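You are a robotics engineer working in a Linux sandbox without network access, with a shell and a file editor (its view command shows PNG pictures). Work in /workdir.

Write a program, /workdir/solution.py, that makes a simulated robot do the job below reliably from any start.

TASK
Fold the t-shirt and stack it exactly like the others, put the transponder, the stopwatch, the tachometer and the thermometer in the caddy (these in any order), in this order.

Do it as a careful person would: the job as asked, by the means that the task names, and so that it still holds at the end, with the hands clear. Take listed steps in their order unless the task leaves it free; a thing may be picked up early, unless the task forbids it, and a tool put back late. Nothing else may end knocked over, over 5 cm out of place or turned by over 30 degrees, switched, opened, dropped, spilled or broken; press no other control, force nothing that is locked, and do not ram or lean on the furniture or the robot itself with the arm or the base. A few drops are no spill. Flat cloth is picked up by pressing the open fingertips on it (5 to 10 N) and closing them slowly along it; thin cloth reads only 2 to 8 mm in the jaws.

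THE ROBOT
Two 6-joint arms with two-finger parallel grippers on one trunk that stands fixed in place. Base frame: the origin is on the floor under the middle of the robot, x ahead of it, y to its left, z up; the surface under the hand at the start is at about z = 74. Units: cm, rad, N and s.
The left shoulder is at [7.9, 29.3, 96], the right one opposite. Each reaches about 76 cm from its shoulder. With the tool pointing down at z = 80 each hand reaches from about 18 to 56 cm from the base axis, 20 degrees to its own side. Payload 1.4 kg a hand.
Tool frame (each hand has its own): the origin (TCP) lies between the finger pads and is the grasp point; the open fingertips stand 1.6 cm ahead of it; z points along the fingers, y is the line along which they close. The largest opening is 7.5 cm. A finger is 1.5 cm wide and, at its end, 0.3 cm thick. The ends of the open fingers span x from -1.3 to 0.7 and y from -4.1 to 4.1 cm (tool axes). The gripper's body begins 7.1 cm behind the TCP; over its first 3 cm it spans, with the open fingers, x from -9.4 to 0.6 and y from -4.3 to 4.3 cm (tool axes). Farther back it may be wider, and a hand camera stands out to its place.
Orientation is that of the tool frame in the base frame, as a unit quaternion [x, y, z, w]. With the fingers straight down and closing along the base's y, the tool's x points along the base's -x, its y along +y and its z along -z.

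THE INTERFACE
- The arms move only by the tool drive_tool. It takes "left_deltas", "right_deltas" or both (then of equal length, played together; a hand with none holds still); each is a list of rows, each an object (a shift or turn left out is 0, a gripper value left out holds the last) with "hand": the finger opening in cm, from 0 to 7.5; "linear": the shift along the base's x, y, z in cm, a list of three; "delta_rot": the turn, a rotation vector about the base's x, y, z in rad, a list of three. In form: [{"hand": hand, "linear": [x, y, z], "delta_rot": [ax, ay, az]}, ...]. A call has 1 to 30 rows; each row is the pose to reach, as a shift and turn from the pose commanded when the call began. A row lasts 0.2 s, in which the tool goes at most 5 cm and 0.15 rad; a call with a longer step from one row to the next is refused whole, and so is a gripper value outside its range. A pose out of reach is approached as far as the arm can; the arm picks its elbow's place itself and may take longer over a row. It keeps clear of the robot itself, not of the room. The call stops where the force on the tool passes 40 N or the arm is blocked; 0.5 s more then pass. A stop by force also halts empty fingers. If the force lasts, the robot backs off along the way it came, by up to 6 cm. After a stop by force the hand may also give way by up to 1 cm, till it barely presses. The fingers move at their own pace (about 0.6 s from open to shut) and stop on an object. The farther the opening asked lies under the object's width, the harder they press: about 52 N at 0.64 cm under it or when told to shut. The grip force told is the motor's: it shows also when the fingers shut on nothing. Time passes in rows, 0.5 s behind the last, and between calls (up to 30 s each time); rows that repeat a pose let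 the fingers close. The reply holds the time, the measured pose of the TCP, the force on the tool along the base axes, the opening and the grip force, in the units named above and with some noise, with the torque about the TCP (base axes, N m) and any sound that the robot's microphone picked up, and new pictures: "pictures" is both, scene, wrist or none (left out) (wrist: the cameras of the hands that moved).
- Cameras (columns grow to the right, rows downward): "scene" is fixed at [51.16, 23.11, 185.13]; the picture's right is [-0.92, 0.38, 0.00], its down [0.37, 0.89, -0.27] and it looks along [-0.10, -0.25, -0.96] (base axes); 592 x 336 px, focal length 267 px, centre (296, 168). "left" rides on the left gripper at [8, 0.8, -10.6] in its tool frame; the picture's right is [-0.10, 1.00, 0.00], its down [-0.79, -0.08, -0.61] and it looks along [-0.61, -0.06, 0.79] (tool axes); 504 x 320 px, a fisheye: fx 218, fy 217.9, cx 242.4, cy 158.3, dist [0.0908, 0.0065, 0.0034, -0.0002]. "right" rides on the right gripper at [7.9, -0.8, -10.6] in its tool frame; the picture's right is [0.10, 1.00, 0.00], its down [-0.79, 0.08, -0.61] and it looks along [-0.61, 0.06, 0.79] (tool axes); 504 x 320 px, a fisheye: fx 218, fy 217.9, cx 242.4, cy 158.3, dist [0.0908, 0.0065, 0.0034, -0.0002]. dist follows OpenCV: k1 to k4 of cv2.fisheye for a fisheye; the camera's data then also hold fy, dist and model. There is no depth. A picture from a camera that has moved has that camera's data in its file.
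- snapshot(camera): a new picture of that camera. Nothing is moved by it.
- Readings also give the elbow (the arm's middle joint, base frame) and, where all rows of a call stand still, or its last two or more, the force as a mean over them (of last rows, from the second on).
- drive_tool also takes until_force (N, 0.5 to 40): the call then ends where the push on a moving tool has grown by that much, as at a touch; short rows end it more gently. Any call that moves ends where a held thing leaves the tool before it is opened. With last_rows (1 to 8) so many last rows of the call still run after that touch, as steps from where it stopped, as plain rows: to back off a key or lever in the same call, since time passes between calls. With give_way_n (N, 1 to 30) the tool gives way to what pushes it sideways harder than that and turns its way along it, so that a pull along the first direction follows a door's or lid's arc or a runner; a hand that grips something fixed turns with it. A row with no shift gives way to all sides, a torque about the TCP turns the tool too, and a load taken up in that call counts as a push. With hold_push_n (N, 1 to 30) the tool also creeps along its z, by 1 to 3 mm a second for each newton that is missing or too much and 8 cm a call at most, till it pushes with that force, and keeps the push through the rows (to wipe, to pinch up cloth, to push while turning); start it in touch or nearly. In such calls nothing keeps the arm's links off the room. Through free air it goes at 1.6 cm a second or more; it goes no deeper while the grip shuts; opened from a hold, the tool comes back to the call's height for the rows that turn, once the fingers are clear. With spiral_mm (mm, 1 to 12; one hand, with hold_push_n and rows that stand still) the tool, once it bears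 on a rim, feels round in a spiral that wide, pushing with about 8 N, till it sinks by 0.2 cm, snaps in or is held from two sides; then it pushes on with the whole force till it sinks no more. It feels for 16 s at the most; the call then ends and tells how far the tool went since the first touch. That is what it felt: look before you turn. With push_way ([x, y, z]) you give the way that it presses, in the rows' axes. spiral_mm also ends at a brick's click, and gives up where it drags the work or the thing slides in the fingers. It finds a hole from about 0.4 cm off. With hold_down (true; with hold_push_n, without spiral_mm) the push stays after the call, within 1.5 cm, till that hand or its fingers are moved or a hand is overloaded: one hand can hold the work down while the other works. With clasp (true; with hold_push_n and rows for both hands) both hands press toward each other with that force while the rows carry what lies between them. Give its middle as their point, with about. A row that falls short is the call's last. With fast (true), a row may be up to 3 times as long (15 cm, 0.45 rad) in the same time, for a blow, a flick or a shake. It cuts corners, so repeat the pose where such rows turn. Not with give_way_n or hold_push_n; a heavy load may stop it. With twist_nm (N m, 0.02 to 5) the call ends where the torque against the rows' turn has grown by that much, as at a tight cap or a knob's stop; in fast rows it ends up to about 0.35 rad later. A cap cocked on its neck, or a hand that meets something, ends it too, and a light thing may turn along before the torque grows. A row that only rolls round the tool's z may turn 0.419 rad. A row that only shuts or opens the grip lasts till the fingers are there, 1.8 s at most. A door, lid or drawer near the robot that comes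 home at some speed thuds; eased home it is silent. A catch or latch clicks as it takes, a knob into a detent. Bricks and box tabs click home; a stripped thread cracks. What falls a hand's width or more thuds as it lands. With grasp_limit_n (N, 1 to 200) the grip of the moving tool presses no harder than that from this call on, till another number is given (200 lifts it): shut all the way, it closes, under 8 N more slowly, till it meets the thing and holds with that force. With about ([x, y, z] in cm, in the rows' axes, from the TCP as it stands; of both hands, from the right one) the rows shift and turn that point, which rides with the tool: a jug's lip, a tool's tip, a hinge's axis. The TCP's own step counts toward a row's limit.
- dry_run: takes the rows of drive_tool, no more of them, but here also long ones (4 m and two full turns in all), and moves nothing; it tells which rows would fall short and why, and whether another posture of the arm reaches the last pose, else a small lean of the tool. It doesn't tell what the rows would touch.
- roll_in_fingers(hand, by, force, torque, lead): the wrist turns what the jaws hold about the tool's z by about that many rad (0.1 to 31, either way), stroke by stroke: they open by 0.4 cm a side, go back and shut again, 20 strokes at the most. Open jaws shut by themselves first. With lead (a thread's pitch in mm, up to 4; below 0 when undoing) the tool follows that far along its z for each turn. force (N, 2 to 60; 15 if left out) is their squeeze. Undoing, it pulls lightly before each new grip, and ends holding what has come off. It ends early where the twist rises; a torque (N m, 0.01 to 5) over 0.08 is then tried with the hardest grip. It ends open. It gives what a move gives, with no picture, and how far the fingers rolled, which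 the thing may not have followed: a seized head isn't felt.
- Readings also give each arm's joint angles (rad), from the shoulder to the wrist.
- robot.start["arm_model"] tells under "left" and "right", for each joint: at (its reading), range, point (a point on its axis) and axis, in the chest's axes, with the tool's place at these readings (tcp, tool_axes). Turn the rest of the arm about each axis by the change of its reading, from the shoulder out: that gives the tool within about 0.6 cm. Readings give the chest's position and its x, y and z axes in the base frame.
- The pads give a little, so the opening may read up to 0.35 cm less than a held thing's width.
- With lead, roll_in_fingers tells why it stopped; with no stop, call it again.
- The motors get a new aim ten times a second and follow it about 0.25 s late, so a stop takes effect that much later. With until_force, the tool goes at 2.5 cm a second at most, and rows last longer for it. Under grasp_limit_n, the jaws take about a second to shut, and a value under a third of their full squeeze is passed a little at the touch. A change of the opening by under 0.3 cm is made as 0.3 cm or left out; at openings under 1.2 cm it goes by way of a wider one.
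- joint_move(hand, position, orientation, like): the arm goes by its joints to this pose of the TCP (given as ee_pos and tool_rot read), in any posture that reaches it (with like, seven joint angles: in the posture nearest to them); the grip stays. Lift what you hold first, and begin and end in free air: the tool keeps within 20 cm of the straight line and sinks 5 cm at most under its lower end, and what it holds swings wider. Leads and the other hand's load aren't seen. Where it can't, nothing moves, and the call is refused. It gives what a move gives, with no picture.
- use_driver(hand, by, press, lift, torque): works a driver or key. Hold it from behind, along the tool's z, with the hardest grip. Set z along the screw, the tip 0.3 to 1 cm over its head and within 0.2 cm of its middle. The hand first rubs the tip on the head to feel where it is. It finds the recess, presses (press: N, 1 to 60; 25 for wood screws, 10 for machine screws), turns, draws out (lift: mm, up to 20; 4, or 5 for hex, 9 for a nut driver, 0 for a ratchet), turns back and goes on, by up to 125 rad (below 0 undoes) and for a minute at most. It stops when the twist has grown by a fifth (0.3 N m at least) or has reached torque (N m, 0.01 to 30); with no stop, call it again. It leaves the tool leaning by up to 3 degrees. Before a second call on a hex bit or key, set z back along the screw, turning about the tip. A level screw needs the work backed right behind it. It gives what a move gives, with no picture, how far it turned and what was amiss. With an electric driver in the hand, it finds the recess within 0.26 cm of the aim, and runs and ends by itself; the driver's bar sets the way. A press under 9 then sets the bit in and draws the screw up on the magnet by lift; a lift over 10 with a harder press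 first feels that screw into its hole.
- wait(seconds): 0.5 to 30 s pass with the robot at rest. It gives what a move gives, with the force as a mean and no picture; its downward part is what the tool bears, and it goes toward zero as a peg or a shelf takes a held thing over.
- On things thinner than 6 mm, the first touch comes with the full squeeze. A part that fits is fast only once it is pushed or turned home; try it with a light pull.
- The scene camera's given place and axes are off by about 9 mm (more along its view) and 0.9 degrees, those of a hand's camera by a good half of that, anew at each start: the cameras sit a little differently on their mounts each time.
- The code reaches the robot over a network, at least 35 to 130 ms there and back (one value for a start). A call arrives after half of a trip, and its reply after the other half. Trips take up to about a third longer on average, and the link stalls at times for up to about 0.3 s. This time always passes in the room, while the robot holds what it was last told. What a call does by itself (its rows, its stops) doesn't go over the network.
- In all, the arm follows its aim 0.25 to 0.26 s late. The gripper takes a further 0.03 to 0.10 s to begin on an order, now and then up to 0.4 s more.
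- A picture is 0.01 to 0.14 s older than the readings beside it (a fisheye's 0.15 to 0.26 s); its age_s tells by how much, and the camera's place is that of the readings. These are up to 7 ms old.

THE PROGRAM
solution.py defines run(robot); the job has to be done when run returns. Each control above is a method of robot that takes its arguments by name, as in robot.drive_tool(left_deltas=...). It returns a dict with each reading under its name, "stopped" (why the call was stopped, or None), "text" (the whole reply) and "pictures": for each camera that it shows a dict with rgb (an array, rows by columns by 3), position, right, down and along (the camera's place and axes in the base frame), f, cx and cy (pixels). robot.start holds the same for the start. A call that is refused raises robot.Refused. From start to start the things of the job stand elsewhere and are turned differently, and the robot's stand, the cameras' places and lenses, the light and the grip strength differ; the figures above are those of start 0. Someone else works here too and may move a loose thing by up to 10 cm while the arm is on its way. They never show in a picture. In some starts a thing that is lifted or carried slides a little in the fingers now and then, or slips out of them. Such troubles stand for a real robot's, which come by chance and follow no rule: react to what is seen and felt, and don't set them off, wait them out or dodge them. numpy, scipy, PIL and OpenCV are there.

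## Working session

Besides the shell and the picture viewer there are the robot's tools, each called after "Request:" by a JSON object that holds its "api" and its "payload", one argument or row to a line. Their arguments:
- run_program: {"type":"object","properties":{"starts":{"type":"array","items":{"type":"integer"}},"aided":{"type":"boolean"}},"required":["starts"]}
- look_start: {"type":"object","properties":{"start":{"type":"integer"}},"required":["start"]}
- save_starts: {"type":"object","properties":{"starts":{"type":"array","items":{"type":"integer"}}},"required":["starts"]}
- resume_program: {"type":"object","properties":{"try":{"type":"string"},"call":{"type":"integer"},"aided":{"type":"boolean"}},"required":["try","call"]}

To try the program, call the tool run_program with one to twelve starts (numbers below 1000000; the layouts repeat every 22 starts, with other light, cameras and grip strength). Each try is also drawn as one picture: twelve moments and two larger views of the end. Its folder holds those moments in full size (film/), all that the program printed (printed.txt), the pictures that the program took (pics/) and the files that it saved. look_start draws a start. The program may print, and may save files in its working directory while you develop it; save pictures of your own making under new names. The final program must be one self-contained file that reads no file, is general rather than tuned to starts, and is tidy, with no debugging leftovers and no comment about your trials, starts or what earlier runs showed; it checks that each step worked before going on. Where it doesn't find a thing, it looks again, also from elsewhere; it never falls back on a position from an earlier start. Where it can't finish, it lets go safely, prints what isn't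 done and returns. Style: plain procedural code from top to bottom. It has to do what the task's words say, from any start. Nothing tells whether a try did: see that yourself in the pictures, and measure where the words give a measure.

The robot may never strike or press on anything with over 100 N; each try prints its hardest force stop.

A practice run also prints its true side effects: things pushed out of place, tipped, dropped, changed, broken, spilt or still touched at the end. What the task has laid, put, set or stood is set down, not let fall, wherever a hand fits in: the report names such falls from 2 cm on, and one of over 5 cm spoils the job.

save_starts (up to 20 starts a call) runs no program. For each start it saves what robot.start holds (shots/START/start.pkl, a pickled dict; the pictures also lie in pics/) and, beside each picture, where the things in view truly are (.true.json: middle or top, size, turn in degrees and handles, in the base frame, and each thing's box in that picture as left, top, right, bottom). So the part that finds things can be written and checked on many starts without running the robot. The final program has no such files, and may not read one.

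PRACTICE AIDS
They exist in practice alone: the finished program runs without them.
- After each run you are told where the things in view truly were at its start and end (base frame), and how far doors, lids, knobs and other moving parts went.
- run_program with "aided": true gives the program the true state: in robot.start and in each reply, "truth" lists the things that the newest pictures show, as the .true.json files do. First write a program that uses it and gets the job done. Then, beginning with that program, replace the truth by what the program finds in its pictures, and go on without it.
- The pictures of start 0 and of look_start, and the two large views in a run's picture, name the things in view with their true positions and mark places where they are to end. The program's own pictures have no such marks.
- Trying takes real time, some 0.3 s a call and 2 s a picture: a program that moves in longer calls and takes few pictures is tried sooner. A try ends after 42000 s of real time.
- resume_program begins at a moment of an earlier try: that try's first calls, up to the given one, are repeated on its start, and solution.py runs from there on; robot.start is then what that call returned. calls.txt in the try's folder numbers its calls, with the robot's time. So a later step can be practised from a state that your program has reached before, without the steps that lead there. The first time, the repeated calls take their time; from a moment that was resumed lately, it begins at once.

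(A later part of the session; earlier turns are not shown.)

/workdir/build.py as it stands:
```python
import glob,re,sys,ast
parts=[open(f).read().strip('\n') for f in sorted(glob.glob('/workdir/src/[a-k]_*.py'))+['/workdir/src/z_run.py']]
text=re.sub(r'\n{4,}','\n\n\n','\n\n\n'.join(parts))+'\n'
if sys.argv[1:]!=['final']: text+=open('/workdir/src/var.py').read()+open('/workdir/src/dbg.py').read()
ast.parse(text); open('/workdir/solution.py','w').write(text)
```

Request:
{"api": "run_program", "payload": {
  "starts": [79,80,81,82,83,84,85,86,88,90,91,109]
}}

```text
start 79: the program ran to its end; ended at 437 s after 305 calls; force stops 0; side effects: none; picture: runs/027_start79/film.png
truly, at the start (base frame, cm): orange club t-shirt middle [42.1, -4.5, 77.5], its own corners (two of the hem, then the upper outer ends) [[50.2, -5.0, 74.2], [42.6, -6.8, 74.1], [40.4, 5.3, 74.1], [48.2, -11.8, 74.3]], the middle of its top edge [33.0, 0.8, 74.1], 17% lying open; transponder middle [41.9, 23.9, 74.8], turned -97.0 degrees; race caddy top [28.2, 31.7, 74.4], turned -90.0 degrees; stopwatch middle [52.1, 37.2, 74.8], turned -30.0 degrees; tachometer middle [65.7, 27.5, 74.9], turned -84.0 degrees; thermometer middle [48.0, 23.3, 74.9], turned -143.0 degrees; caddy middle [28.2, 31.7, 75.7], turned -90.0 degrees; folded club t-shirt middle [30.0, -40.2, 77.1], turned -87.0 degrees; folded club t-shirt middle [30.0, -40.8, 75.0], turned -89.0 degrees
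truly, at the end (base frame, cm): orange club t-shirt middle [29.6, -39.9, 79.8], its own corners (two of the hem, then the upper outer ends) [[41.4, -37.2, 78.7], [37.1, -46.5, 79.7], [37.4, -42.4, 79.2], [33.1, -42.7, 80.1]], the middle of its top edge [41.5, -37.4, 79.3], 27% lying open; transponder middle [31.7, 28.1, 75.2], turned 90.0 degrees; race caddy top [28.2, 31.7, 74.4], turned -90.0 degrees; stopwatch middle [25.5, 29.0, 75.2], turned 0.0 degrees; tachometer middle [25.0, 35.9, 75.3], turned 0.0 degrees; thermometer middle [31.6, 34.9, 75.3], turned 0.0 degrees; caddy middle [28.2, 31.7, 75.7], turned -90.0 degrees; folded club t-shirt middle [30.0, -40.2, 77.1], turned -87.0 degrees; folded club t-shirt middle [30.0, -40.8, 75.0], turned -89.0 degrees
truly, parts that move: bit case lid turns from 0 (shut) to 180 (open) degrees: 180 at the start, 180 to 180 on the way, 180 at the end

start 80: the program ran to its end; ended at 797 s after 627 calls; force stops 0; side effects: none; picture: runs/027_start80/film.png
truly, at the start (base frame, cm): orange club t-shirt middle [42.0, -2.3, 77.7], its own corners (two of the hem, then the upper outer ends) [[40.8, 4.5, 74.2], [43.8, 0.0, 74.2], [43.0, -13.3, 74.1], [35.7, -0.9, 74.5]], the middle of its top edge [41.3, -5.7, 79.8], 17% lying open; transponder middle [56.2, 19.4, 74.8], turned -24.0 degrees; race caddy top [28.2, 31.7, 74.4], turned -90.0 degrees; stopwatch middle [47.8, 42.8, 74.8], turned 82.0 degrees; tachometer middle [51.5, 33.6, 74.9], turned -3.0 degrees; thermometer middle [61.8, 23.6, 74.9], turned 178.0 degrees; caddy middle [28.2, 31.7, 75.7], turned -90.0 degrees
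truly, at the end (base frame, cm): orange club t-shirt middle [28.3, -43.1, 79.7], its own corners (two of the hem, then the upper outer ends) [[39.3, -36.8, 79.0], [39.2, -50.8, 78.9], [34.1, -41.8, 79.1], [31.9, -44.0, 78.7]], the middle of its top edge [39.7, -42.8, 78.7], 26% lying open; transponder middle [31.6, 28.2, 75.2], turned 92.0 degrees; race caddy top [28.2, 31.7, 74.4], turned -90.0 degrees; stopwatch middle [25.0, 27.8, 75.2], turned -179.0 degrees; tachometer middle [24.8, 34.6, 75.3], turned 2.0 degrees; thermometer middle [31.3, 34.3, 75.3], turned -178.0 degrees; caddy middle [28.2, 31.7, 75.7], turned -90.0 degrees; folded club t-shirt middle [30.1, -42.8, 77.1], turned -89.0 degrees; folded club t-shirt middle [29.9, -43.6, 75.0], turned -91.0 degrees
truly, parts that move: bit case lid turns from 0 (shut) to 180 (open) degrees: 180 at the start, 180 to 180 on the way, 180 at the end
Not done: not in the caddy: thermometer

start 81: the program ran to its end; ended at 1120 s after 655 calls; force stops 0; side effects: none; picture: runs/027_start81/film.png
truly, at the start (base frame, cm): orange club t-shirt middle [42.0, 2.7, 77.7], its own corners (two of the hem, then the upper outer ends) [[40.8, 9.5, 74.2], [43.8, 5.0, 74.2], [43.0, -8.3, 74.1], [35.7, 4.1, 74.5]], the middle of its top edge [41.3, -0.7, 79.8], 17% lying open; transponder middle [42.2, 29.0, 74.8], turned -161.0 degrees; race caddy top [28.2, 36.7, 74.4], turned -90.0 degrees; stopwatch middle [47.4, 44.8, 74.8], turned -168.0 degrees; tachometer middle [57.9, 39.3, 74.9], turned -87.0 degrees; thermometer middle [49.7, 28.9, 74.9], turned -40.0 degrees; caddy middle [28.2, 36.7, 75.7], turned -90.0 degrees; folded club t-shirt middle [30.1, -37.8, 77.1], turned -89.0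 degrees; folded club t-shirt middle [29.9, -38.6, 75.0], turned -91.0 degrees
truly, at the end (base frame, cm): orange club t-shirt middle [28.9, -37.5, 80.0], its own corners (two of the hem, then the upper outer ends) [[35.8, -31.1, 78.3], [37.4, -43.7, 79.6], [35.3, -40.2, 80.2], [36.1, -32.2, 79.5]], the middle of its top edge [38.4, -35.3, 79.7], 26% lying open; transponder middle [31.5, 33.3, 75.2], turned -90.0 degrees; race caddy top [28.2, 36.7, 74.4], turned -90.0 degrees; stopwatch middle [25.5, 32.9, 75.2], turned -168.0 degrees; tachometer middle [25.1, 40.9, 75.3], turned 0.0 degrees; thermometer middle [30.2, 39.9, 75.3], turned -2.0 degrees; folded club t-shirt middle [30.1, -37.8, 77.1], turned -89.0 degrees; caddy middle [28.2, 36.7, 75.7], turned -90.0 degrees
truly, parts that move: bit case lid turns from 0 (shut) to 180 (open) degrees: 180 at the start, 180 to 180 on the way, 180 at the end

start 82: the program ran to its end; ended at 675 s after 416 calls; force stops 0; side effects: club tee is still touched; picture: runs/027_start82/film.png
truly, at the start (base frame, cm): orange club t-shirt middle [44.0, 5.3, 77.7], its own corners (two of the hem, then the upper outer ends) [[45.2, -1.5, 74.2], [42.2, 3.0, 74.2], [43.0, 16.3, 74.1], [50.3, 3.9, 74.5]], the middle of its top edge [44.7, 8.7, 79.8], 16% lying open; transponder middle [44.6, 36.3, 74.8], turned -58.0 degrees; race caddy top [28.2, 41.7, 74.4], turned -90.0 degrees; stopwatch middle [62.5, 38.0, 74.8], turned -42.0 degrees; tachometer middle [42.8, 50.6, 74.9], turned 33.0 degrees; thermometer middle [52.1, 33.4, 74.9], turned -68.0 degrees; caddy middle [28.2, 41.7, 75.7], turned -90.0 degrees; folded club t-shirt middle [29.4, -30.2, 77.1], turned -86.0 degrees; folded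 club t-shirt middle [29.5, -30.8, 75.0], turned -89.0 degrees
truly, at the end (base frame, cm): orange club t-shirt middle [27.1, -29.9, 79.8], its own corners (two of the hem, then the upper outer ends) [[37.6, -26.8, 78.6], [36.3, -37.0, 78.6], [31.0, -29.3, 79.6], [30.5, -27.9, 78.7]], the middle of its top edge [39.4, -29.1, 78.5], 28% lying open; transponder middle [31.5, 38.0, 75.2], turned 90.0 degrees; race caddy top [28.2, 41.7, 74.4], turned -90.0 degrees; stopwatch middle [25.5, 38.1, 75.2], turned 0.0 degrees; tachometer middle [25.2, 44.6, 75.3], turned -180.0 degrees; thermometer middle [31.5, 44.4, 75.3], turned 0.0 degrees; folded club t-shirt middle [29.4, -30.2, 77.1], turned -86.0 degrees; caddy middle [28.2, 41.7, 75.7], turned -90.0 degrees
truly, parts that move: bit case lid turns from 0 (shut) to 180 (open) degrees: 180 at the start, 180 to 180 on the way, 180 at the end

start 83: the program ran to its end; ended at 487 s after 348 calls; force stops 0; side effects: none; picture: runs/027_start83/film.png
truly, at the start (base frame, cm): orange club t-shirt middle [47.0, -2.3, 77.7], its own corners (two of the hem, then the upper outer ends) [[45.8, 4.5, 74.2], [48.8, 0.0, 74.2], [48.0, -13.3, 74.1], [40.7, -0.9, 74.5]], the middle of its top edge [46.3, -5.7, 79.8], 17% lying open; transponder middle [47.2, 23.6, 74.8], turned -81.0 degrees; race caddy top [33.2, 31.7, 74.4], turned -90.0 degrees; stopwatch middle [52.3, 41.1, 74.8], turned -121.0 degrees; tachometer middle [55.1, 31.9, 74.9], turned -57.0 degrees; thermometer middle [56.5, 19.5, 74.9], turned -156.0 degrees; caddy middle [33.2, 31.7, 75.7], turned -90.0 degrees; folded club t-shirt middle [34.7, -37.3, 77.1], turned -85.0 degrees; folded club t-shirt middle [34.9, -37.7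, 75.0], turned -87.0 degrees
truly, at the end (base frame, cm): orange club t-shirt middle [33.5, -36.3, 79.7], its own corners (two of the hem, then the upper outer ends) [[42.4, -31.7, 80.4], [38.7, -46.5, 79.8], [39.2, -35.8, 78.7], [36.6, -32.1, 79.8]], the middle of its top edge [46.3, -33.6, 77.9], 29% lying open; transponder middle [37.4, 28.2, 75.2], turned 91.0 degrees; race caddy top [33.4, 31.7, 74.4], turned -90.0 degrees; stopwatch middle [30.8, 29.0, 75.2], turned 3.0 degrees; tachometer middle [30.2, 35.2, 75.3], turned 1.0 degrees; thermometer middle [36.9, 34.6, 75.3], turned 1.0 degrees; caddy middle [33.4, 31.7, 75.7], turned -90.0 degrees; folded club t-shirt middle [34.9, -37.7, 75.0], turned -87.0 degrees
truly, parts that move: bit case lid turns from 0 (shut) to 180 (open) degrees: 180 at the start, 180 to 180 on the way, 180 at the end

start 84: the program ran to its end; ended at 621 s after 420 calls; force stops 0; side effects: none; picture: runs/027_start84/film.png
truly, at the start (base frame, cm): orange club t-shirt middle [42.1, 5.5, 77.5], its own corners (two of the hem, then the upper outer ends) [[50.2, 5.0, 74.2], [42.6, 3.2, 74.1], [40.4, 15.3, 74.1], [48.2, -1.8, 74.3]], the middle of its top edge [33.0, 10.8, 74.1], 17% lying open; transponder middle [45.7, 36.2, 74.8], turned 90.0 degrees; race caddy top [28.2, 41.7, 74.4], turned -90.0 degrees; stopwatch middle [46.4, 50.7, 74.8], turned 16.0 degrees; tachometer middle [63.7, 41.1, 74.9], turned -45.0 degrees; thermometer middle [62.3, 32.1, 74.9], turned 152.0 degrees; caddy middle [28.2, 41.7, 75.7], turned -90.0 degrees; folded club t-shirt middle [29.9, -27.5, 77.1], turned -87.0 degrees; folded club t-shirt middle [29.9, -28.1, 75.0], turned -89.0 degrees
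truly, at the end (base frame, cm): orange club t-shirt middle [27.8, -27.3, 79.9], its own corners (two of the hem, then the upper outer ends) [[36.5, -16.1, 79.5], [38.6, -32.1, 79.0], [35.6, -23.1, 78.6], [29.4, -27.0, 78.9]], the middle of its top edge [38.4, -25.7, 78.5], 25% lying open; transponder middle [30.7, 39.5, 75.2], turned 90.0 degrees; race caddy top [28.1, 42.3, 74.4], turned -92.0 degrees; stopwatch middle [24.9, 39.7, 75.2], turned 0.0 degrees; tachometer middle [25.7, 46.7, 75.3], turned -3.0 degrees; thermometer middle [31.4, 45.7, 75.3], turned 178.0 degrees; folded club t-shirt middle [29.9, -27.5, 77.1], turned -87.0 degrees; caddy middle [28.1, 42.3, 75.7], turned -92.0 degrees
truly, parts that move: bit case lid turns from 0 (shut) to 180 (open) degrees: 180 at the start, 180 to 180 on the way, 180 at the end

start 85: the program ran to its end; ended at 1391 s after 829 calls; force stops 0; side effects: club tee is still touched; picture: runs/027_start85/film.png
truly, at the start (base frame, cm): orange club t-shirt middle [42.1, 5.5, 77.5], its own corners (two of the hem, then the upper outer ends) [[50.2, 5.0, 74.2], [42.6, 3.2, 74.1], [40.4, 15.3, 74.1], [48.2, -1.8, 74.3]], the middle of its top edge [33.0, 10.8, 74.1], 17% lying open; transponder middle [47.6, 34.8, 74.8], turned 74.0 degrees; race caddy top [28.2, 41.7, 74.4], turned -90.0 degrees; stopwatch middle [43.3, 43.0, 74.8], turned -100.0 degrees; tachometer middle [55.9, 48.2, 74.9], turned 155.0 degrees; thermometer middle [58.5, 35.2, 74.9], turned -58.0 degrees; caddy middle [28.2, 41.7, 75.7], turned -90.0 degrees; folded club t-shirt middle [30.1, -32.8, 77.1], turned -89.0 degrees; folded club t-shirt middle [29.9, -33.6, 75.0], turned -91.0 degrees
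truly, at the end (base frame, cm): orange club t-shirt middle [27.8, -30.9, 79.8], its own corners (two of the hem, then the upper outer ends) [[35.6, -31.6, 78.6], [34.3, -34.1, 78.4], [34.7, -30.3, 79.6], [32.2, -28.6, 80.1]], the middle of its top edge [42.2, -30.2, 78.1], 30% lying open; transponder middle [31.5, 37.7, 75.2], turned 89.0 degrees; race caddy top [28.2, 41.7, 74.4], turned -90.0 degrees; stopwatch middle [25.5, 38.1, 75.2], turned 0.0 degrees; tachometer middle [24.6, 44.8, 75.3], turned 179.0 degrees; thermometer middle [30.0, 44.5, 75.3], turned -1.0 degrees; folded club t-shirt middle [30.1, -32.8, 77.1], turned -89.0 degrees; folded club t-shirt middle [29.9, -33.6, 75.0], turned -91.0 degrees; caddy middle [28.2, 41.7, 75.7], turned -90.0 degrees
truly, parts that move: bit case lid turns from 0 (shut) to 180 (open) degrees: 180 at the start, 180 to 180 on the way, 180 at the end

start 86: the program ran to its end; ended at 1429 s after 900 calls; force stops 0; side effects: none; picture: runs/027_start86/film.png
truly, at the start (base frame, cm): orange club t-shirt middle [44.0, -4.7, 77.7], its own corners (two of the hem, then the upper outer ends) [[45.2, -11.5, 74.2], [42.2, -7.0, 74.2], [43.0, 6.3, 74.1], [50.3, -6.1, 74.5]], the middle of its top edge [44.7, -1.3, 79.8], 16% lying open; transponder middle [44.9, 24.9, 74.8], turned -119.0 degrees; race caddy top [28.2, 31.7, 74.4], turned -90.0 degrees; stopwatch middle [68.3, 37.4, 74.8], turned 25.0 degrees; tachometer middle [44.5, 34.4, 74.9], turned 54.0 degrees; thermometer middle [53.0, 24.9, 74.9], turned -45.0 degrees; caddy middle [28.2, 31.7, 75.7], turned -90.0 degrees; folded club t-shirt middle [29.3, -42.6, 77.1], turned -90.0 degrees
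truly, at the end (base frame, cm): orange club t-shirt middle [39.4, -4.2, 74.7], its own corners (two of the hem, then the upper outer ends) [[57.8, 9.7, 74.1], [60.6, -21.8, 74.6], [26.1, -24.5, 74.1], [25.6, 17.9, 76.4]], the middle of its top edge [41.4, -3.5, 74.6], 66% lying open; transponder middle [31.4, 28.6, 75.2], turned -91.0 degrees; race caddy top [28.2, 31.8, 74.4], turned -90.0 degrees; stopwatch middle [25.2, 28.7, 75.2], turned -178.0 degrees; tachometer middle [25.0, 35.3, 75.3], turned -180.0 degrees; thermometer middle [31.3, 35.7, 75.3], turned 0.0 degrees; caddy middle [28.2, 31.8, 75.7], turned -90.0 degrees; folded club t-shirt middle [29.3, -42.6, 77.1], turned -90.0 degrees; folded club t-shirt middle [29.1, -43.5, 75.0], turned -93.0 degrees
truly, parts that move: bit case lid turns from 0 (shut) to 180 (open) degrees: 180 at the start, 180 to 180 on the way, 180 at the end
Not done: time

start 88: the program ran to its end; ended at 1078 s after 658 calls; force stops 0; side effects: none; picture: runs/027_start88/film.png
truly, at the start (base frame, cm): orange club t-shirt middle [44.0, 0.3, 77.7], its own corners (two of the hem, then the upper outer ends) [[45.2, -6.5, 74.2], [42.2, -2.1, 74.2], [43.0, 11.3, 74.1], [50.3, -1.1, 74.5]], the middle of its top edge [44.7, 3.7, 79.8], 16% lying open; transponder middle [40.1, 29.0, 74.8], turned -88.0 degrees; race caddy top [28.2, 36.7, 74.4], turned -90.0 degrees; stopwatch middle [51.9, 40.1, 74.8], turned 148.0 degrees; tachometer middle [40.3, 39.9, 74.9], turned 169.0 degrees; thermometer middle [63.9, 26.0, 74.9], turned -144.0 degrees; caddy middle [28.2, 36.7, 75.7], turned -90.0 degrees; folded club t-shirt middle [30.4, -32.9, 77.1], turned -83.0 degrees; folded club t-shirt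 middle [30.7, -33.3, 75.0], turned -85.0 degrees
truly, at the end (base frame, cm): orange club t-shirt middle [30.3, -32.8, 79.7], its own corners (two of the hem, then the upper outer ends) [[38.2, -22.7, 81.1], [38.2, -41.0, 78.5], [39.8, -36.0, 79.0], [35.6, -32.3, 79.5]], the middle of its top edge [41.5, -30.5, 78.5], 29% lying open; transponder middle [32.1, 33.9, 75.2], turned -89.0 degrees; race caddy top [28.4, 37.2, 74.4], turned -89.0 degrees; stopwatch middle [25.8, 33.3, 75.2], turned 179.0 degrees; tachometer middle [25.8, 39.5, 75.3], turned -179.0 degrees; thermometer middle [31.7, 40.5, 75.3], turned 1.0 degrees; folded club t-shirt middle [30.4, -32.9, 77.1], turned -83.0 degrees; folded club t-shirt middle [30.7, -33.3, 75.0], turned -85.0 degrees; caddy middle [28.4, 37.2, 75.7], turned -89.0 degrees
truly, parts that move: bit case lid turns from 0 (shut) to 180 (open) degrees: 180 at the start, 180 to 180 on the way, 180 at the end

start 90: the program ran to its end; ended at 428 s after 322 calls; force stops 0; side effects: none; picture: runs/027_start90/film.png
truly, at the start (base frame, cm): orange club t-shirt middle [43.9, 2.5, 77.5], its own corners (two of the hem, then the upper outer ends) [[35.8, 3.0, 74.2], [43.4, 4.8, 74.1], [45.6, -7.3, 74.1], [37.8, 9.8, 74.3]], the middle of its top edge [53.0, -2.8, 74.1], 17% lying open; transponder middle [43.2, 30.4, 74.8], turned -109.0 degrees; race caddy top [28.2, 36.7, 74.4], turned -90.0 degrees; stopwatch middle [44.0, 40.7, 74.8], turned -36.0 degrees; tachometer middle [52.8, 39.0, 74.9], turned -1.0 degrees; thermometer middle [61.3, 30.1, 74.9], turned 45.0 degrees; caddy middle [28.2, 36.7, 75.7], turned -90.0 degrees; folded club t-shirt middle [29.7, -37.6, 77.1], turned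 -92.0 degrees; folded club t-shirt middle [29.4, -38.7, 75.0], turned -94.0 degrees
truly, at the end (base frame, cm): orange club t-shirt middle [28.3, -37.4, 79.6], its own corners (two of the hem, then the upper outer ends) [[38.6, -32.7, 79.1], [34.5, -46.4, 78.6], [35.2, -39.3, 78.5], [33.6, -38.5, 79.3]], the middle of its top edge [41.5, -38.4, 78.2], 30% lying open; transponder middle [31.6, 32.1, 75.2], turned -92.0 degrees; race caddy top [28.2, 36.7, 74.4], turned -90.0 degrees; stopwatch middle [25.2, 32.8, 75.2], turned -1.0 degrees; tachometer middle [25.1, 39.9, 75.3], turned -1.0 degrees; thermometer middle [31.3, 38.0, 75.3], turned 178.0 degrees; folded club t-shirt middle [29.7, -37.6, 77.1], turned -92.0 degrees; caddy middle [28.2, 36.7, 75.7], turned -90.0 degrees; folded club t-shirt middle [29.4, -38.7, 75.0], turned -94.0 degrees
truly, parts that move: bit case lid turns from 0 (shut) to 180 (open) degrees: 180 at the start, 180 to 180 on the way, 180 at the end

start 91: the program ran to its end; ended at 750 s after 518 calls; force stops 0; side effects: none; picture: runs/027_start91/film.png
truly, at the start (base frame, cm): orange club t-shirt middle [44.0, 5.3, 77.7], its own corners (two of the hem, then the upper outer ends) [[45.2, -1.5, 74.2], [42.2, 2.9, 74.2], [43.0, 16.3, 74.1], [50.3, 3.9, 74.5]], the middle of its top edge [44.7, 8.7, 79.8], 16% lying open; transponder middle [44.0, 33.5, 74.8], turned -105.0 degrees; race caddy top [28.2, 41.7, 74.4], turned -90.0 degrees; stopwatch middle [55.4, 50.1, 74.8], turned -87.0 degrees; tachometer middle [51.2, 43.2, 74.9], turned 72.0 degrees; thermometer middle [59.4, 32.2, 74.9], turned -13.0 degrees; caddy middle [28.2, 41.7, 75.7], turned -90.0 degrees; folded club t-shirt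 middle [30.1, -32.8, 77.1], turned -89.0 degrees; folded club t-shirt middle [29.9, -33.6, 75.0], turned -91.0 degrees
truly, at the end (base frame, cm): orange club t-shirt middle [28.8, -32.3, 79.7], its own corners (two of the hem, then the upper outer ends) [[38.9, -27.4, 79.4], [37.7, -39.2, 78.8], [34.3, -33.4, 79.3], [32.0, -27.4, 79.6]], the middle of its top edge [41.0, -32.5, 78.3], 29% lying open; transponder middle [32.0, 37.3, 75.2], turned -90.0 degrees; race caddy top [28.2, 41.7, 74.4], turned -90.0 degrees; stopwatch middle [25.6, 38.6, 75.2], turned 2.0 degrees; tachometer middle [25.3, 45.4, 75.3], turned -179.0 degrees; thermometer middle [31.7, 44.6, 75.3], turned 0.0 degrees; folded club t-shirt middle [29.9, -33.6, 75.0], turned -91.0 degrees; caddy middle [28.2, 41.7, 75.7], turned -90.0 degrees
truly, parts that move: bit case lid turns from 0 (shut) to 180 (open) degrees: 180 at the start, 180 to 180 on the way, 180 at the end

start 109: the program ran to its end; ended at 1369 s after 833 calls; force stops 2, the hardest at 47 N; side effects: none; picture: runs/027_start109/film.png
truly, at the start (base frame, cm): orange club t-shirt middle [43.9, -2.5, 77.5], its own corners (two of the hem, then the upper outer ends) [[35.8, -2.1, 74.2], [43.4, -0.2, 74.1], [45.6, -12.3, 74.1], [37.8, 4.8, 74.3]], the middle of its top edge [53.0, -7.8, 74.1], 17% lying open; transponder middle [48.0, 25.8, 74.8], turned -82.0 degrees; race caddy top [28.2, 31.7, 74.4], turned -90.0 degrees; stopwatch middle [56.1, 42.5, 74.8], turned 132.0 degrees; tachometer middle [50.1, 33.9, 74.9], turned 12.0 degrees; thermometer middle [68.3, 23.1, 74.9], turned 106.0 degrees; caddy middle [28.2, 31.7, 75.7], turned -90.0 degrees; folded club t-shirt middle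 [30.7, -40.3, 77.1], turned -86.0 degrees
truly, at the end (base frame, cm): orange club t-shirt middle [34.2, -1.9, 75.2], its own corners (two of the hem, then the upper outer ends) [[34.5, -23.9, 74.5], [43.1, -23.5, 74.2], [22.9, -6.8, 76.6], [41.8, 12.9, 74.2]], the middle of its top edge [27.4, 17.6, 78.4], 54% lying open; transponder middle [31.1, 29.0, 75.2], turned 91.0 degrees; race caddy top [28.2, 31.7, 74.4], turned -90.0 degrees; stopwatch middle [25.6, 29.1, 75.2], turned -179.0 degrees; tachometer middle [25.2, 35.0, 75.3], turned -179.0 degrees; thermometer middle [31.6, 35.3, 75.3], turned -179.0 degrees; caddy middle [28.2, 31.7, 75.7], turned -90.0 degrees; folded club t-shirt middle [30.7, -40.3, 77.1], turned -86.0 degrees; folded club t-shirt middle [30.8, -40.9, 75.0], turned -89.0 degrees
truly, parts that move: bit case lid turns from 0 (shut) to 180 (open) degrees: 180 at the start, 180 to 180 on the way, 180 at the end
Not done: time
```

```bash
cd /workdir; for s in 79 80 81 82 83 84 85 86 88 90 91 109; do echo "$s $(tail -1 runs/027_start$s/log.txt | grep -o 'real=[0-9]*'):" $(grep -E "^RELAY|^STRIP|^END|^LENGTH" runs/027_start$s/log.txt | awk '{print $1=="RELAY"?$2($(NF-2)=="True"?"*":""):$1=="LENGTH"?"o":$1"-"substr($2,1,1)}'); done; grep "!!" runs/027_start*/log.txt | cut -c1-330
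```

```text
79 real=3340: o top* hem* side side* fold STRIP-T END-T
80 real=6419: o o side top side fold STRIP-T END-F o o hem* side fold STRIP-T END-T
81 real=9424: o o hem* side top side fold STRIP-F side* hem side side* side* hem* guess top side o guess side* fold STRIP-F side* hem side side* side* top side side* fold STRIP-T END-T
82 real=8125: o guess side* hem top* hem* side o side* hem side fold STRIP-T END-T
83 real=3915: o top* hem* side top top side fold STRIP-T END-T
84 real=6727: o o side side* fold STRIP-T END-F o o o guess hem* side fold STRIP-T END-T
85 real=11412: o o side* side* top side side* hem o guess side side* top side top o top* hem* side side* top side fold STRIP-F side* hem* hem* guess side* top hem* side fold STRIP-F side* side* fold STRIP-F side* hem* side* top side fold STRIP-T END-T
86 real=10889: o o guess side* side* hem top* hem* hem* o guess o top* side fold STRIP-F side* side* hem side hem side o guess o guess o guess o guess o guess o guess side* top side fold STRIP-T END-F o o guess
88 real=8994: o o o guess side side* hem side hem o guess o guess side* side* hem side hem o guess side top side side* fold STRIP-T END-T
90 real=3150: o guess hem side fold STRIP-T END-T
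91 real=7661: o o guess o top* hem* side fold STRIP-T END-F o o guess top side fold STRIP-T END-T
109 real=10633: o o guess top side fold STRIP-T END-F o guess side fold STRIP-T END-F o o hem* side fold STRIP-T END-F o o top* side side* fold STRIP-F side* side* hem hem side hem side o guess
runs/027_start109/log.txt:#17 t=17.7 real=22 survey L[50.5 23.9 87.2] F[-5  1 -3] g0.0/43 R[ 31.7 -34.   93.7] F[1 0 0] g0.0/45  !! ['stopped in row 9 (left hand): the arm was blocked; the commanded pose is now the measured one']
runs/027_start109/log.txt:#114 t=257.7 real=2645 stack_strip/pinch_middle/pinch R[53.2 -0.6 75.5] F[3 2 1] g1.16/0  !! ['stopped in row 6 (right hand): the held thing left the tool; the commanded pose is now the measured one']
runs/027_start109/log.txt:#327 t=912.7 real=9451 fold_sides/pinch L[ 36.4 -23.7  75.4] F[-2  2  0] g0.2/0 R[ 64.4 -19.9  74.8] F[ 4  0 -1] g0.35/9  !! ['stopped in row 17 (left hand): the force on the tool passed its limit at 40 N (the readings are from after the stop); the commanded pose is now the measured one']
runs/027_start109/log.txt:#329 t=917.4 real=9471 fold_sides/pinch L[ 39.6 -22.7  75. ] F[0 2 9] g5.15/0  !! ['left hand out of reach, approached as far as the arm can: row 2 (row 2: the arm is stretched; short by 0.3 cm and 0.105 rad)']
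runs/027_start109/log.txt:#332 t=938.0 real=9546 fold_sides/pinch L[ 36.8 -24.2  76.2] F[0 0 0] g4.36/0  !! ['stopped in row 2 (left hand): the force on the tool passed its limit at 47 N (the readings are from after the stop); the commanded pose is now the measured one']
runs/027_start80/log.txt:#114 t=288.0 real=3233 stack_strip/let_go L[ 21.3 -35.2  82.8] F[-2  2 -1] g2.37/0 R[ 20.2 -50.2  82.7] F[1 0 0] g2.37/0  !! ['left hand out of reach, approached as far as the arm can: row 1 (row 1: the arm is stretched; short by 0.0 cm and 0.07 rad)']
runs/027_start80/log.txt:#193 t=478.8 real=5439 stack_strip/pinch_middle/pinch R[51.6  1.5 87. ] F[-3 -2  0] g5.36/0  !! ["right hand out of reach, approached as far as the arm can: row 12 (row 12: the arm can't take that pose from this posture; short by 0.3 cm and 0.0 rad)"]
runs/027_start81/log.txt:#255 t=823.2 real=8480 fold_sides/lay_anew/glide L[63.2 13.2 80.7] F[3 0 1] g0.2/59 R[44.4 21.3 81.3] F[0 0 0] g0.0/46  !! ['stopped in row 8 (right hand): the held thing left the tool; the commanded pose is now the measured one']
runs/027_start81/log.txt:NO LAY !!
runs/027_start81/log.txt:#285 t=930.4 real=9112 stack_strip/pinch_middle/pinch L[39.6  7.  76. ] F[0 0 0] g0.68/1  !! ['stopped in row 6 (left hand): the held thing left the tool; the commanded pose is now the measured one']
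runs/027_start83/log.txt:#87 t=195.4 real=1607 fold_sides/pinch L[67.9 14.3 77.1] F[ 5 -2  2] g5.2/0 R[43.2 15.6 76.2] F[0 0 0] g5.22/0  !! ['the right forearm leant on something, up to 19 N', 'stopped in row 26 (right hand): the arm was blocked (forearm on the other arm); the commanded pose is now the measured one']
runs/027_start83/log.txt:#92 t=209.2 real=1735 fold_sides/pinch L[67.4 12.7 76.7] F[4 1 8] g0.21/59 R[43.8 15.  75.9] F[-1  2  7] g0.28/57  !! ['the right forearm leant on something, up to 10 N']
runs/027_start84/log.txt:#100 t=239.6 real=2561 stack_strip/pinch_middle/pinch L[39.2 10.7 76.4] F[0 0 0] g0.59/24  !! ['stopped in row 6 (left hand): the held thing left the tool; the commanded pose is now the measured one']
runs/027_start85/log.txt:#149 t=374.2 real=4055 fold_sides/pinch L[31.9 25.7 81.4] F[ 0  0 -2] g5.18/0 R[24.6 -8.5 81.2] F[1 1 0] g5.25/0  !! ["stopped in row 20 (right hand): the arm was blocked (arm near the robot's body); the commanded pose is now the measured one"]
runs/027_start91/log.txt:#126 t=299.2 real=3331 stack_strip/pinch_middle/pinch R[52.4 11.6 77.4] F[0 1 1] g1.22/1  !! ['stopped in row 6 (right hand): the held thing left the tool; the commanded pose is now the measured one']
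```

```bash
cd /workdir; for s in 79 80 81 82 83 84 85 86 88 90 91 109; do echo "== $s"; grep -E "^STRIP|^END|^BULGE|^CREASE|^PRINT" runs/027_start$s/log.txt | awk '/^BULGE/{sub(/BULGE \[[^]]*\] /,""); printf "%s",$0; next} /^CREASE|^PRINT/{printf " %s",$0; next} {print}' | cut -c1-200; done
```

```text
== 79
STRIP True print [-0.5 30.7  1.3] [9.  9.1 9.4 9.5 9.4 9.2 8.7] [10.1  8.8  8.8  9.   9.   9.2  9.5] neck 0.31 [0.6 0. ] v [-1.3 -0.5 47.1] umax 10.4 white 65.3125
[1.  1.6][0.2 0. ][ 0.  11.8] CREASE 0.22 PRINT [-0.7 -1.4  3.8]END True None
== 80
STRIP True print [ 0.3 32.4  5.8] [9.8 9.9 9.9 9.7 9.6 9.5 9.4] [11.4  9.3  8.9  9.3  9.5  9.6  9.8] neck 0.11 [ 0. -0.] v [-1.2 -0.6 47.3] umax 11.5 white 62.75
[-0.6  3.3][3.2 4.8][-0.4  3.8][1.9 1.5][-0.3  3.8][2.6 5.6][-0.3  3.8][ 1.8 -2.3][-0.5 11.3] CREASE 0.23 PRINT [ 0.6 -1.4  1.4]END False None
STRIP True print [ 0.8 32.2  4.1] [9.3 9.7 9.7 9.5 9.3 9.  8.7] [10.8  8.9  8.9  8.9  9.2  9.4  9.4] neck 0.16 [ 1.1 -0. ] v [-0.8 -0.6 47.2] umax 11.4 white 60.5625
[0.2 4.7][0.6 3.6][-0.7 11.3] CREASE 0.15 PRINT [ 0.6 -1.7  3.7]END True None
== 81
STRIP False print [-1.5 32.1  6. ] [ 9.6 10.  10.2 10.1 10.  10.   9.9] [10.2  9.7  9.8  9.7  9.9 10.  10.2] neck 0.2 [-2.4  0. ] v [-1.1  0.  47.6] umax 10.3 white 65.625
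STRIP False print [-2.  32.1  9.7] [9.2 9.3 9.4 9.6 9.5 9.2 8.8] [10.5  9.1  8.5  8.8  9.2  9.1  9.7] neck 0.3 [-0.6 -0. ] v [-1.1  0.3 47. ] umax 10.5 white 63.5625
STRIP True print [-0.9 31.3  6.1] [9.6 9.8 9.8 9.8 9.8 9.8 9.5] [10.   9.6  9.4  9.7  9.8  9.6  9.9] neck 0.27 [-1.4 -0. ] v [-1.5 -0.5 46.8] umax 10.0 white 63.5
[3.7 4.7][0.3 1.6][2.9 4.5][0.5 1.7][1.6 4.5][0.5 1.7][ 0.7 -5.8][0.5 1.9][-0.4 11.6] CREASE 0.3 PRINT [-0.2 -2.7  2.8]END True None
== 82
STRIP True print [ 0.8 31.2  3.2] [9.5 9.8 9.9 9.9 9.7 9.6 9.5] [10.3  9.5  9.5  9.7  9.7  9.7  9.6] neck 0.08 [0.2 0. ] v [-0.6  0.2 47.1] umax 10.5 white 61.75
[1.  3.2][0.7 1.2][-0.6 11.4] CREASE 0.12 PRINT [-0.  -1.8  0.8]END True None
== 83
STRIP True print [ 0.9 30.9  3.1] [ 9.   9.8 10.1  9.9  9.6  9.1  8.8] [10.5  9.2  9.4  9.4  9.4  9.3  9.4] neck 0.28 [0.6 0. ] v [-0.4  0.3 47. ] umax 10.5 white 60.5
[ 1.2 -2.1][2.2 1.2][ 1.3 -2. ][2.3 0.2][1.1 2.5][1.3 0.8][1.1 2.3][ 0.4 -0.4][ 0.4 12.2] CREASE 0.24 PRINT [-0.3 -0.7  3.3]END True None
== 84
STRIP True print [-0.  31.7  3. ] [9.5 9.7 9.7 9.3 9.2 9.1 8.9] [10.4  9.3  9.2  9.2  9.1  9.   9.3] neck 0.2 [-0.2 -0. ] v [-0.7  0.3 47.3] umax 10.5 white 61.625
[-0.5  1.2][0.2 1.7][-0.5 11.5] CREASE 0.35 PRINT [ 1.4 -2.8 -8.8]END False None
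STRIP True print [ 1.  32.5  4.4] [9.4 9.4 9.5 9.1 9.1 8.8 8.4] [10.3  9.2  9.2  9.2  8.9  8.7  8.8] neck 0.2 [ 0.1 -0. ] v [-1.   0.3 47.4] umax 10.3 white 61.5
[0.6 5.4][0.2 1.8][-0.5 11.5] CREASE 0.28 PRINT [ 1.5 -1.1  6.2]END True None
== 85
STRIP False print [ 2.1 32.4  1.1] [7.6 9.3 9.8 9.8 9.5 9.2 9. ] [9.5 9.1 9.  8.8 9.  9.2 9.7] neck 0.17 [1.3 0. ] v [ 0.6  1.4 47.3] umax 10.0 white 61.8125
STRIP False print [ 0.6 33.   9.4] [7.6 8.3 8.7 8.8 8.5 8.2 7.8] [11.7  9.5  6.6  6.2  6.3  8.9 10.3] neck 0.15 [ 1.3 -0. ] v [ 0.4  1.  47.2] umax 11.7 white 58.3125
STRIP False print [ 2.4 32.3 18.4] [ 9.   9.8 10.3 10.2  9.6  9.7  9.3] [10.6  9.9  9.1  9.   9.5  9.9 10. ] neck 0.15 [-0.1  0. ] v [ 0.   0.6 47.3] umax 10.6 white 57.9375
STRIP True print [ 1.1 31.9 -4.5] [ 7.6  8.7  9.5 10.  10.2 10.2 10. ] [ 7.8  9.   8.8  9.6  9.9 10.3 10.4] neck 0.16 [ 1.2 -0. ] v [ 0.2  0.9 47.9] umax 10.4 white 64.375
[2.  1.7][0.2 0.7][ 1.3 -0.1][0.2 0.6][ 0.5 12.4] CREASE 0.23 PRINT [-0.1 -1.5  0.3]END True None
== 86
STRIP False print [ 1.8 30.4  8.2] [ 7.6  9.3 10.1 10.1  9.6  9.2  9.2] [8.9 8.9 9.  9.1 9.4 9.7 9.9] neck 0.22 [0.9 0. ] v [ 0.7  1.2 47. ] umax 10.1 white 61.1875
STRIP True print [ 0.7 30.1  8.1] [ 8.8 10.  10.9 10.9 10.6 10.   9.3] [ 9.8  9.9 10.1 10.  10.1 10.3 10.4] neck 0.32 [0.9 0. ] v [-0.4  0.1 47.2] umax 10.9 white 64.125
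[2.1 5.3][2.2 1. ][ 1.6 -5.2][1.5 0.8][1.6 5.2][1.  1.3][ 0.4 -4.1][1.  1.6][-0.2 11.8] CREASE 0.46 PRINT [ 1.5 -3.1 -7.5]END False None
== 88
STRIP True print [ 0.1 31.5  5.7] [ 9.8 10.  10.   9.8  9.6  9.1  8.8] [10.5  9.8  9.5  9.7  9.5  9.3  9.2] neck 0.25 [-0.2  0. ] v [-0.4  0.2 47.3] umax 10.5 white 59.1875
[0.8 5. ][2.  2.1][0.8 5.3][1.2 3.7][-0.1 11.7] CREASE 0.31 PRINT [ 0.  -0.5 -5.9]END True None
== 90
STRIP True print [ 0.5 31.8  4.6] [ 9.5  9.8 10.  10.3 10.2 10.1 10.3] [10.5  9.2  9.6  9.8 10.1 10.4 10.3] neck 0.08 [0.9 0. ] v [-0.3  0.1 47.1] umax 10.6 white 62.0625
[1.4 3.8][2.5 4.8][ 0.8 -1. ][1.7 4.6][ 0.8 -0.9][1.4 4.3][ 0.8 -1. ][1.1 4.2][ 0.4 12.3] CREASE 0.22 PRINT [-0.4 -0.3 -1.8]END True None
== 91
STRIP True print [ 0.6 32.4  4.2] [ 9.7  9.9 10.1 10.4 10.2 10.3 10.3] [10.1  9.6 10.1 10.3 10.1 10.2 10.4] neck 0.09 [0.3 0. ] v [ 0.   0.5 47.3] umax 10.5 white 61.75
[2.2 6.4][2.1 5.3][1.6 0.1][1.  9.3][1.4 6.4][1.3 9.1][ 0.5 -5.3][1.2 8.6][ 0.8 12.6] CREASE 0.19 PRINT [0.1 1.2 8.5]END False None
STRIP True print [ 1.1 32.1  3.6] [ 9.9 10.1 10.5 10.7 10.5 10.2 10.1] [10.  10.1 10.2 10.3 10.4 10.3 10.4] neck 0.08 [ 0.2 -0. ] v [-0.1  0.7 47.2] umax 10.7 white 61.25
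[ 1.4 -1.1][1.4 5.9][1.2 5.9][0.5 2.6][ 0.2 12.1] CREASE 0.25 PRINT [0.7 0.3 7.8]END True None
== 109
STRIP True print [-0.5 32.7  1.3] [ 9.7 10.  10.1 10.2  9.9  9.9  9.8] [10.9  9.1  9.5  9.8  9.9 10.1 10.1] neck 0.09 [-0.9  0. ] v [-0.4  0.2 47.2] umax 11.0 white 56.75
[0.7 3.2][0.7 4.1][-0.3 11.7] CREASE 0.23 PRINT [-0.1 -2.3 -1.5]END False None
STRIP True print [ 1.2 32.3  9.7] [8.8 8.9 8.9 8.9 8.9 8.8 8.5] [11.1  8.9  8.1  8.   7.7  8.4  9.9] neck 0.1 [0.7 0. ] v [-0.7  0.3 47.3] umax 11.1 white 55.6875
[-0.4  4.4][-0.   1.7][-0.3 11.7] CREASE 0.22 PRINT [inf inf inf]END False None
STRIP True print [ 0.4 31.6  3.2] [9.8 9.7 9.7 9.4 9.1 8.9 8.4] [11.5  8.7  8.9  9.1  9.   8.9  9. ] neck 0.12 [-0.2 -0. ] v [-0.7  0.5 47.1] umax 11.5 white 59.75
[ 0.2 -0.4][-0.   1.2][-0.3 11.7] CREASE 0.2 PRINT [inf inf inf]END False None
STRIP False print [ 1.7 32.1  5.9] [9.3 9.4 9.5 9.4 9.1 8.8 8.4] [11.5  8.8  8.2  8.4  8.4  8.9  9.7] neck 0.13 [0.6 0. ] v [-0.3  0.4 47.3] umax 11.5 white 56.25
```

```bash
cd /workdir && ls && wc -l src/*.py && cat build.sh && ls runs | tail -30
```

```text
a1.py
a2.py
a3.py
a4.py
build.py
build.sh
cal1.py
cal2.py
cal3.py
cal4.py
cal5.py
cal6.py
ds.py
ds2.py
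e1.py
e2.py
ed1.py
ed2.py
ed3.py
ed4.py
ed5.py
ed6.py
ed7.py
ed8.py
ev.py
exp_dry.py
fake.py
fitballs.py
fitballs2.py
g2.py
gapchk.py
lay.py
lg.sh
mont.py
mt.py
n1.py
n10.py
n11.py
n12.py
n13.py
n14.py
n15.py
n16.py
n17.py
n2.py
n3.py
n4.py
n5.py
n6.py
n7.py
n8.py
n9.py
old
ortho.py
pics
pinchstat.py
q1.py
q10.py
q11.py
q12.py
q13.py
q14.py
q15.py
q16.py
q17.py
q18.py
q19.py
q2.py
q20.py
q3.py
q4.py
q5.py
q6.py
q7.py
q8.py
q9.py
r1.py
rd.py
replay.py
res.py
rod.py
runs
seq.py
sheet.py
shots
si.py
solution.py
src
st.py
start0
sub.py
summ.py
sv.py
sv2.py
t10.py
t4.py
t5.py
t6.py
t7.py
t8.py
t9.py
tpl.py
v
view1.py
view2.py
view3.py
view4.py
view5.py
view6.py
view7.py
view8.py
view9.py
x1.py
x2.py
x3.py
y1.py
y2.py
y3.py
y4.py
y5.py
y6.py
y7.py
y8.py
y9.py
z1.py
z10.py
z11.py
z12.py
z13.py
z2.py
z3.py
z4.py
z5.py
z6.py
z7.py
z8.py
z9.py
  166 src/a_arm.py
  251 src/b_move.py
  105 src/c_cam.py
  116 src/d_cal.py
   75 src/dbg.py
  127 src/e_shape.py
  147 src/f_room.py
  123 src/g_pinch.py
  274 src/h_spread.py
  213 src/i_fold.py
  245 src/k_items.py
   11 src/var.py
   19 src/z_run.py
 1872 total
python3 /workdir/build.py $1
025_start63
025_start64
025_start65
025_start66
025_start67
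025_start68
026_start69
026_start70
026_start71
026_start72
026_start73
026_start74
026_start75
026_start76
026_start77
026_start78
026_start87
026_start89
027_start109
027_start79
027_start80
027_start81
027_start82
027_start83
027_start84
027_start85
027_start86
027_start88
027_start90
027_start91
```

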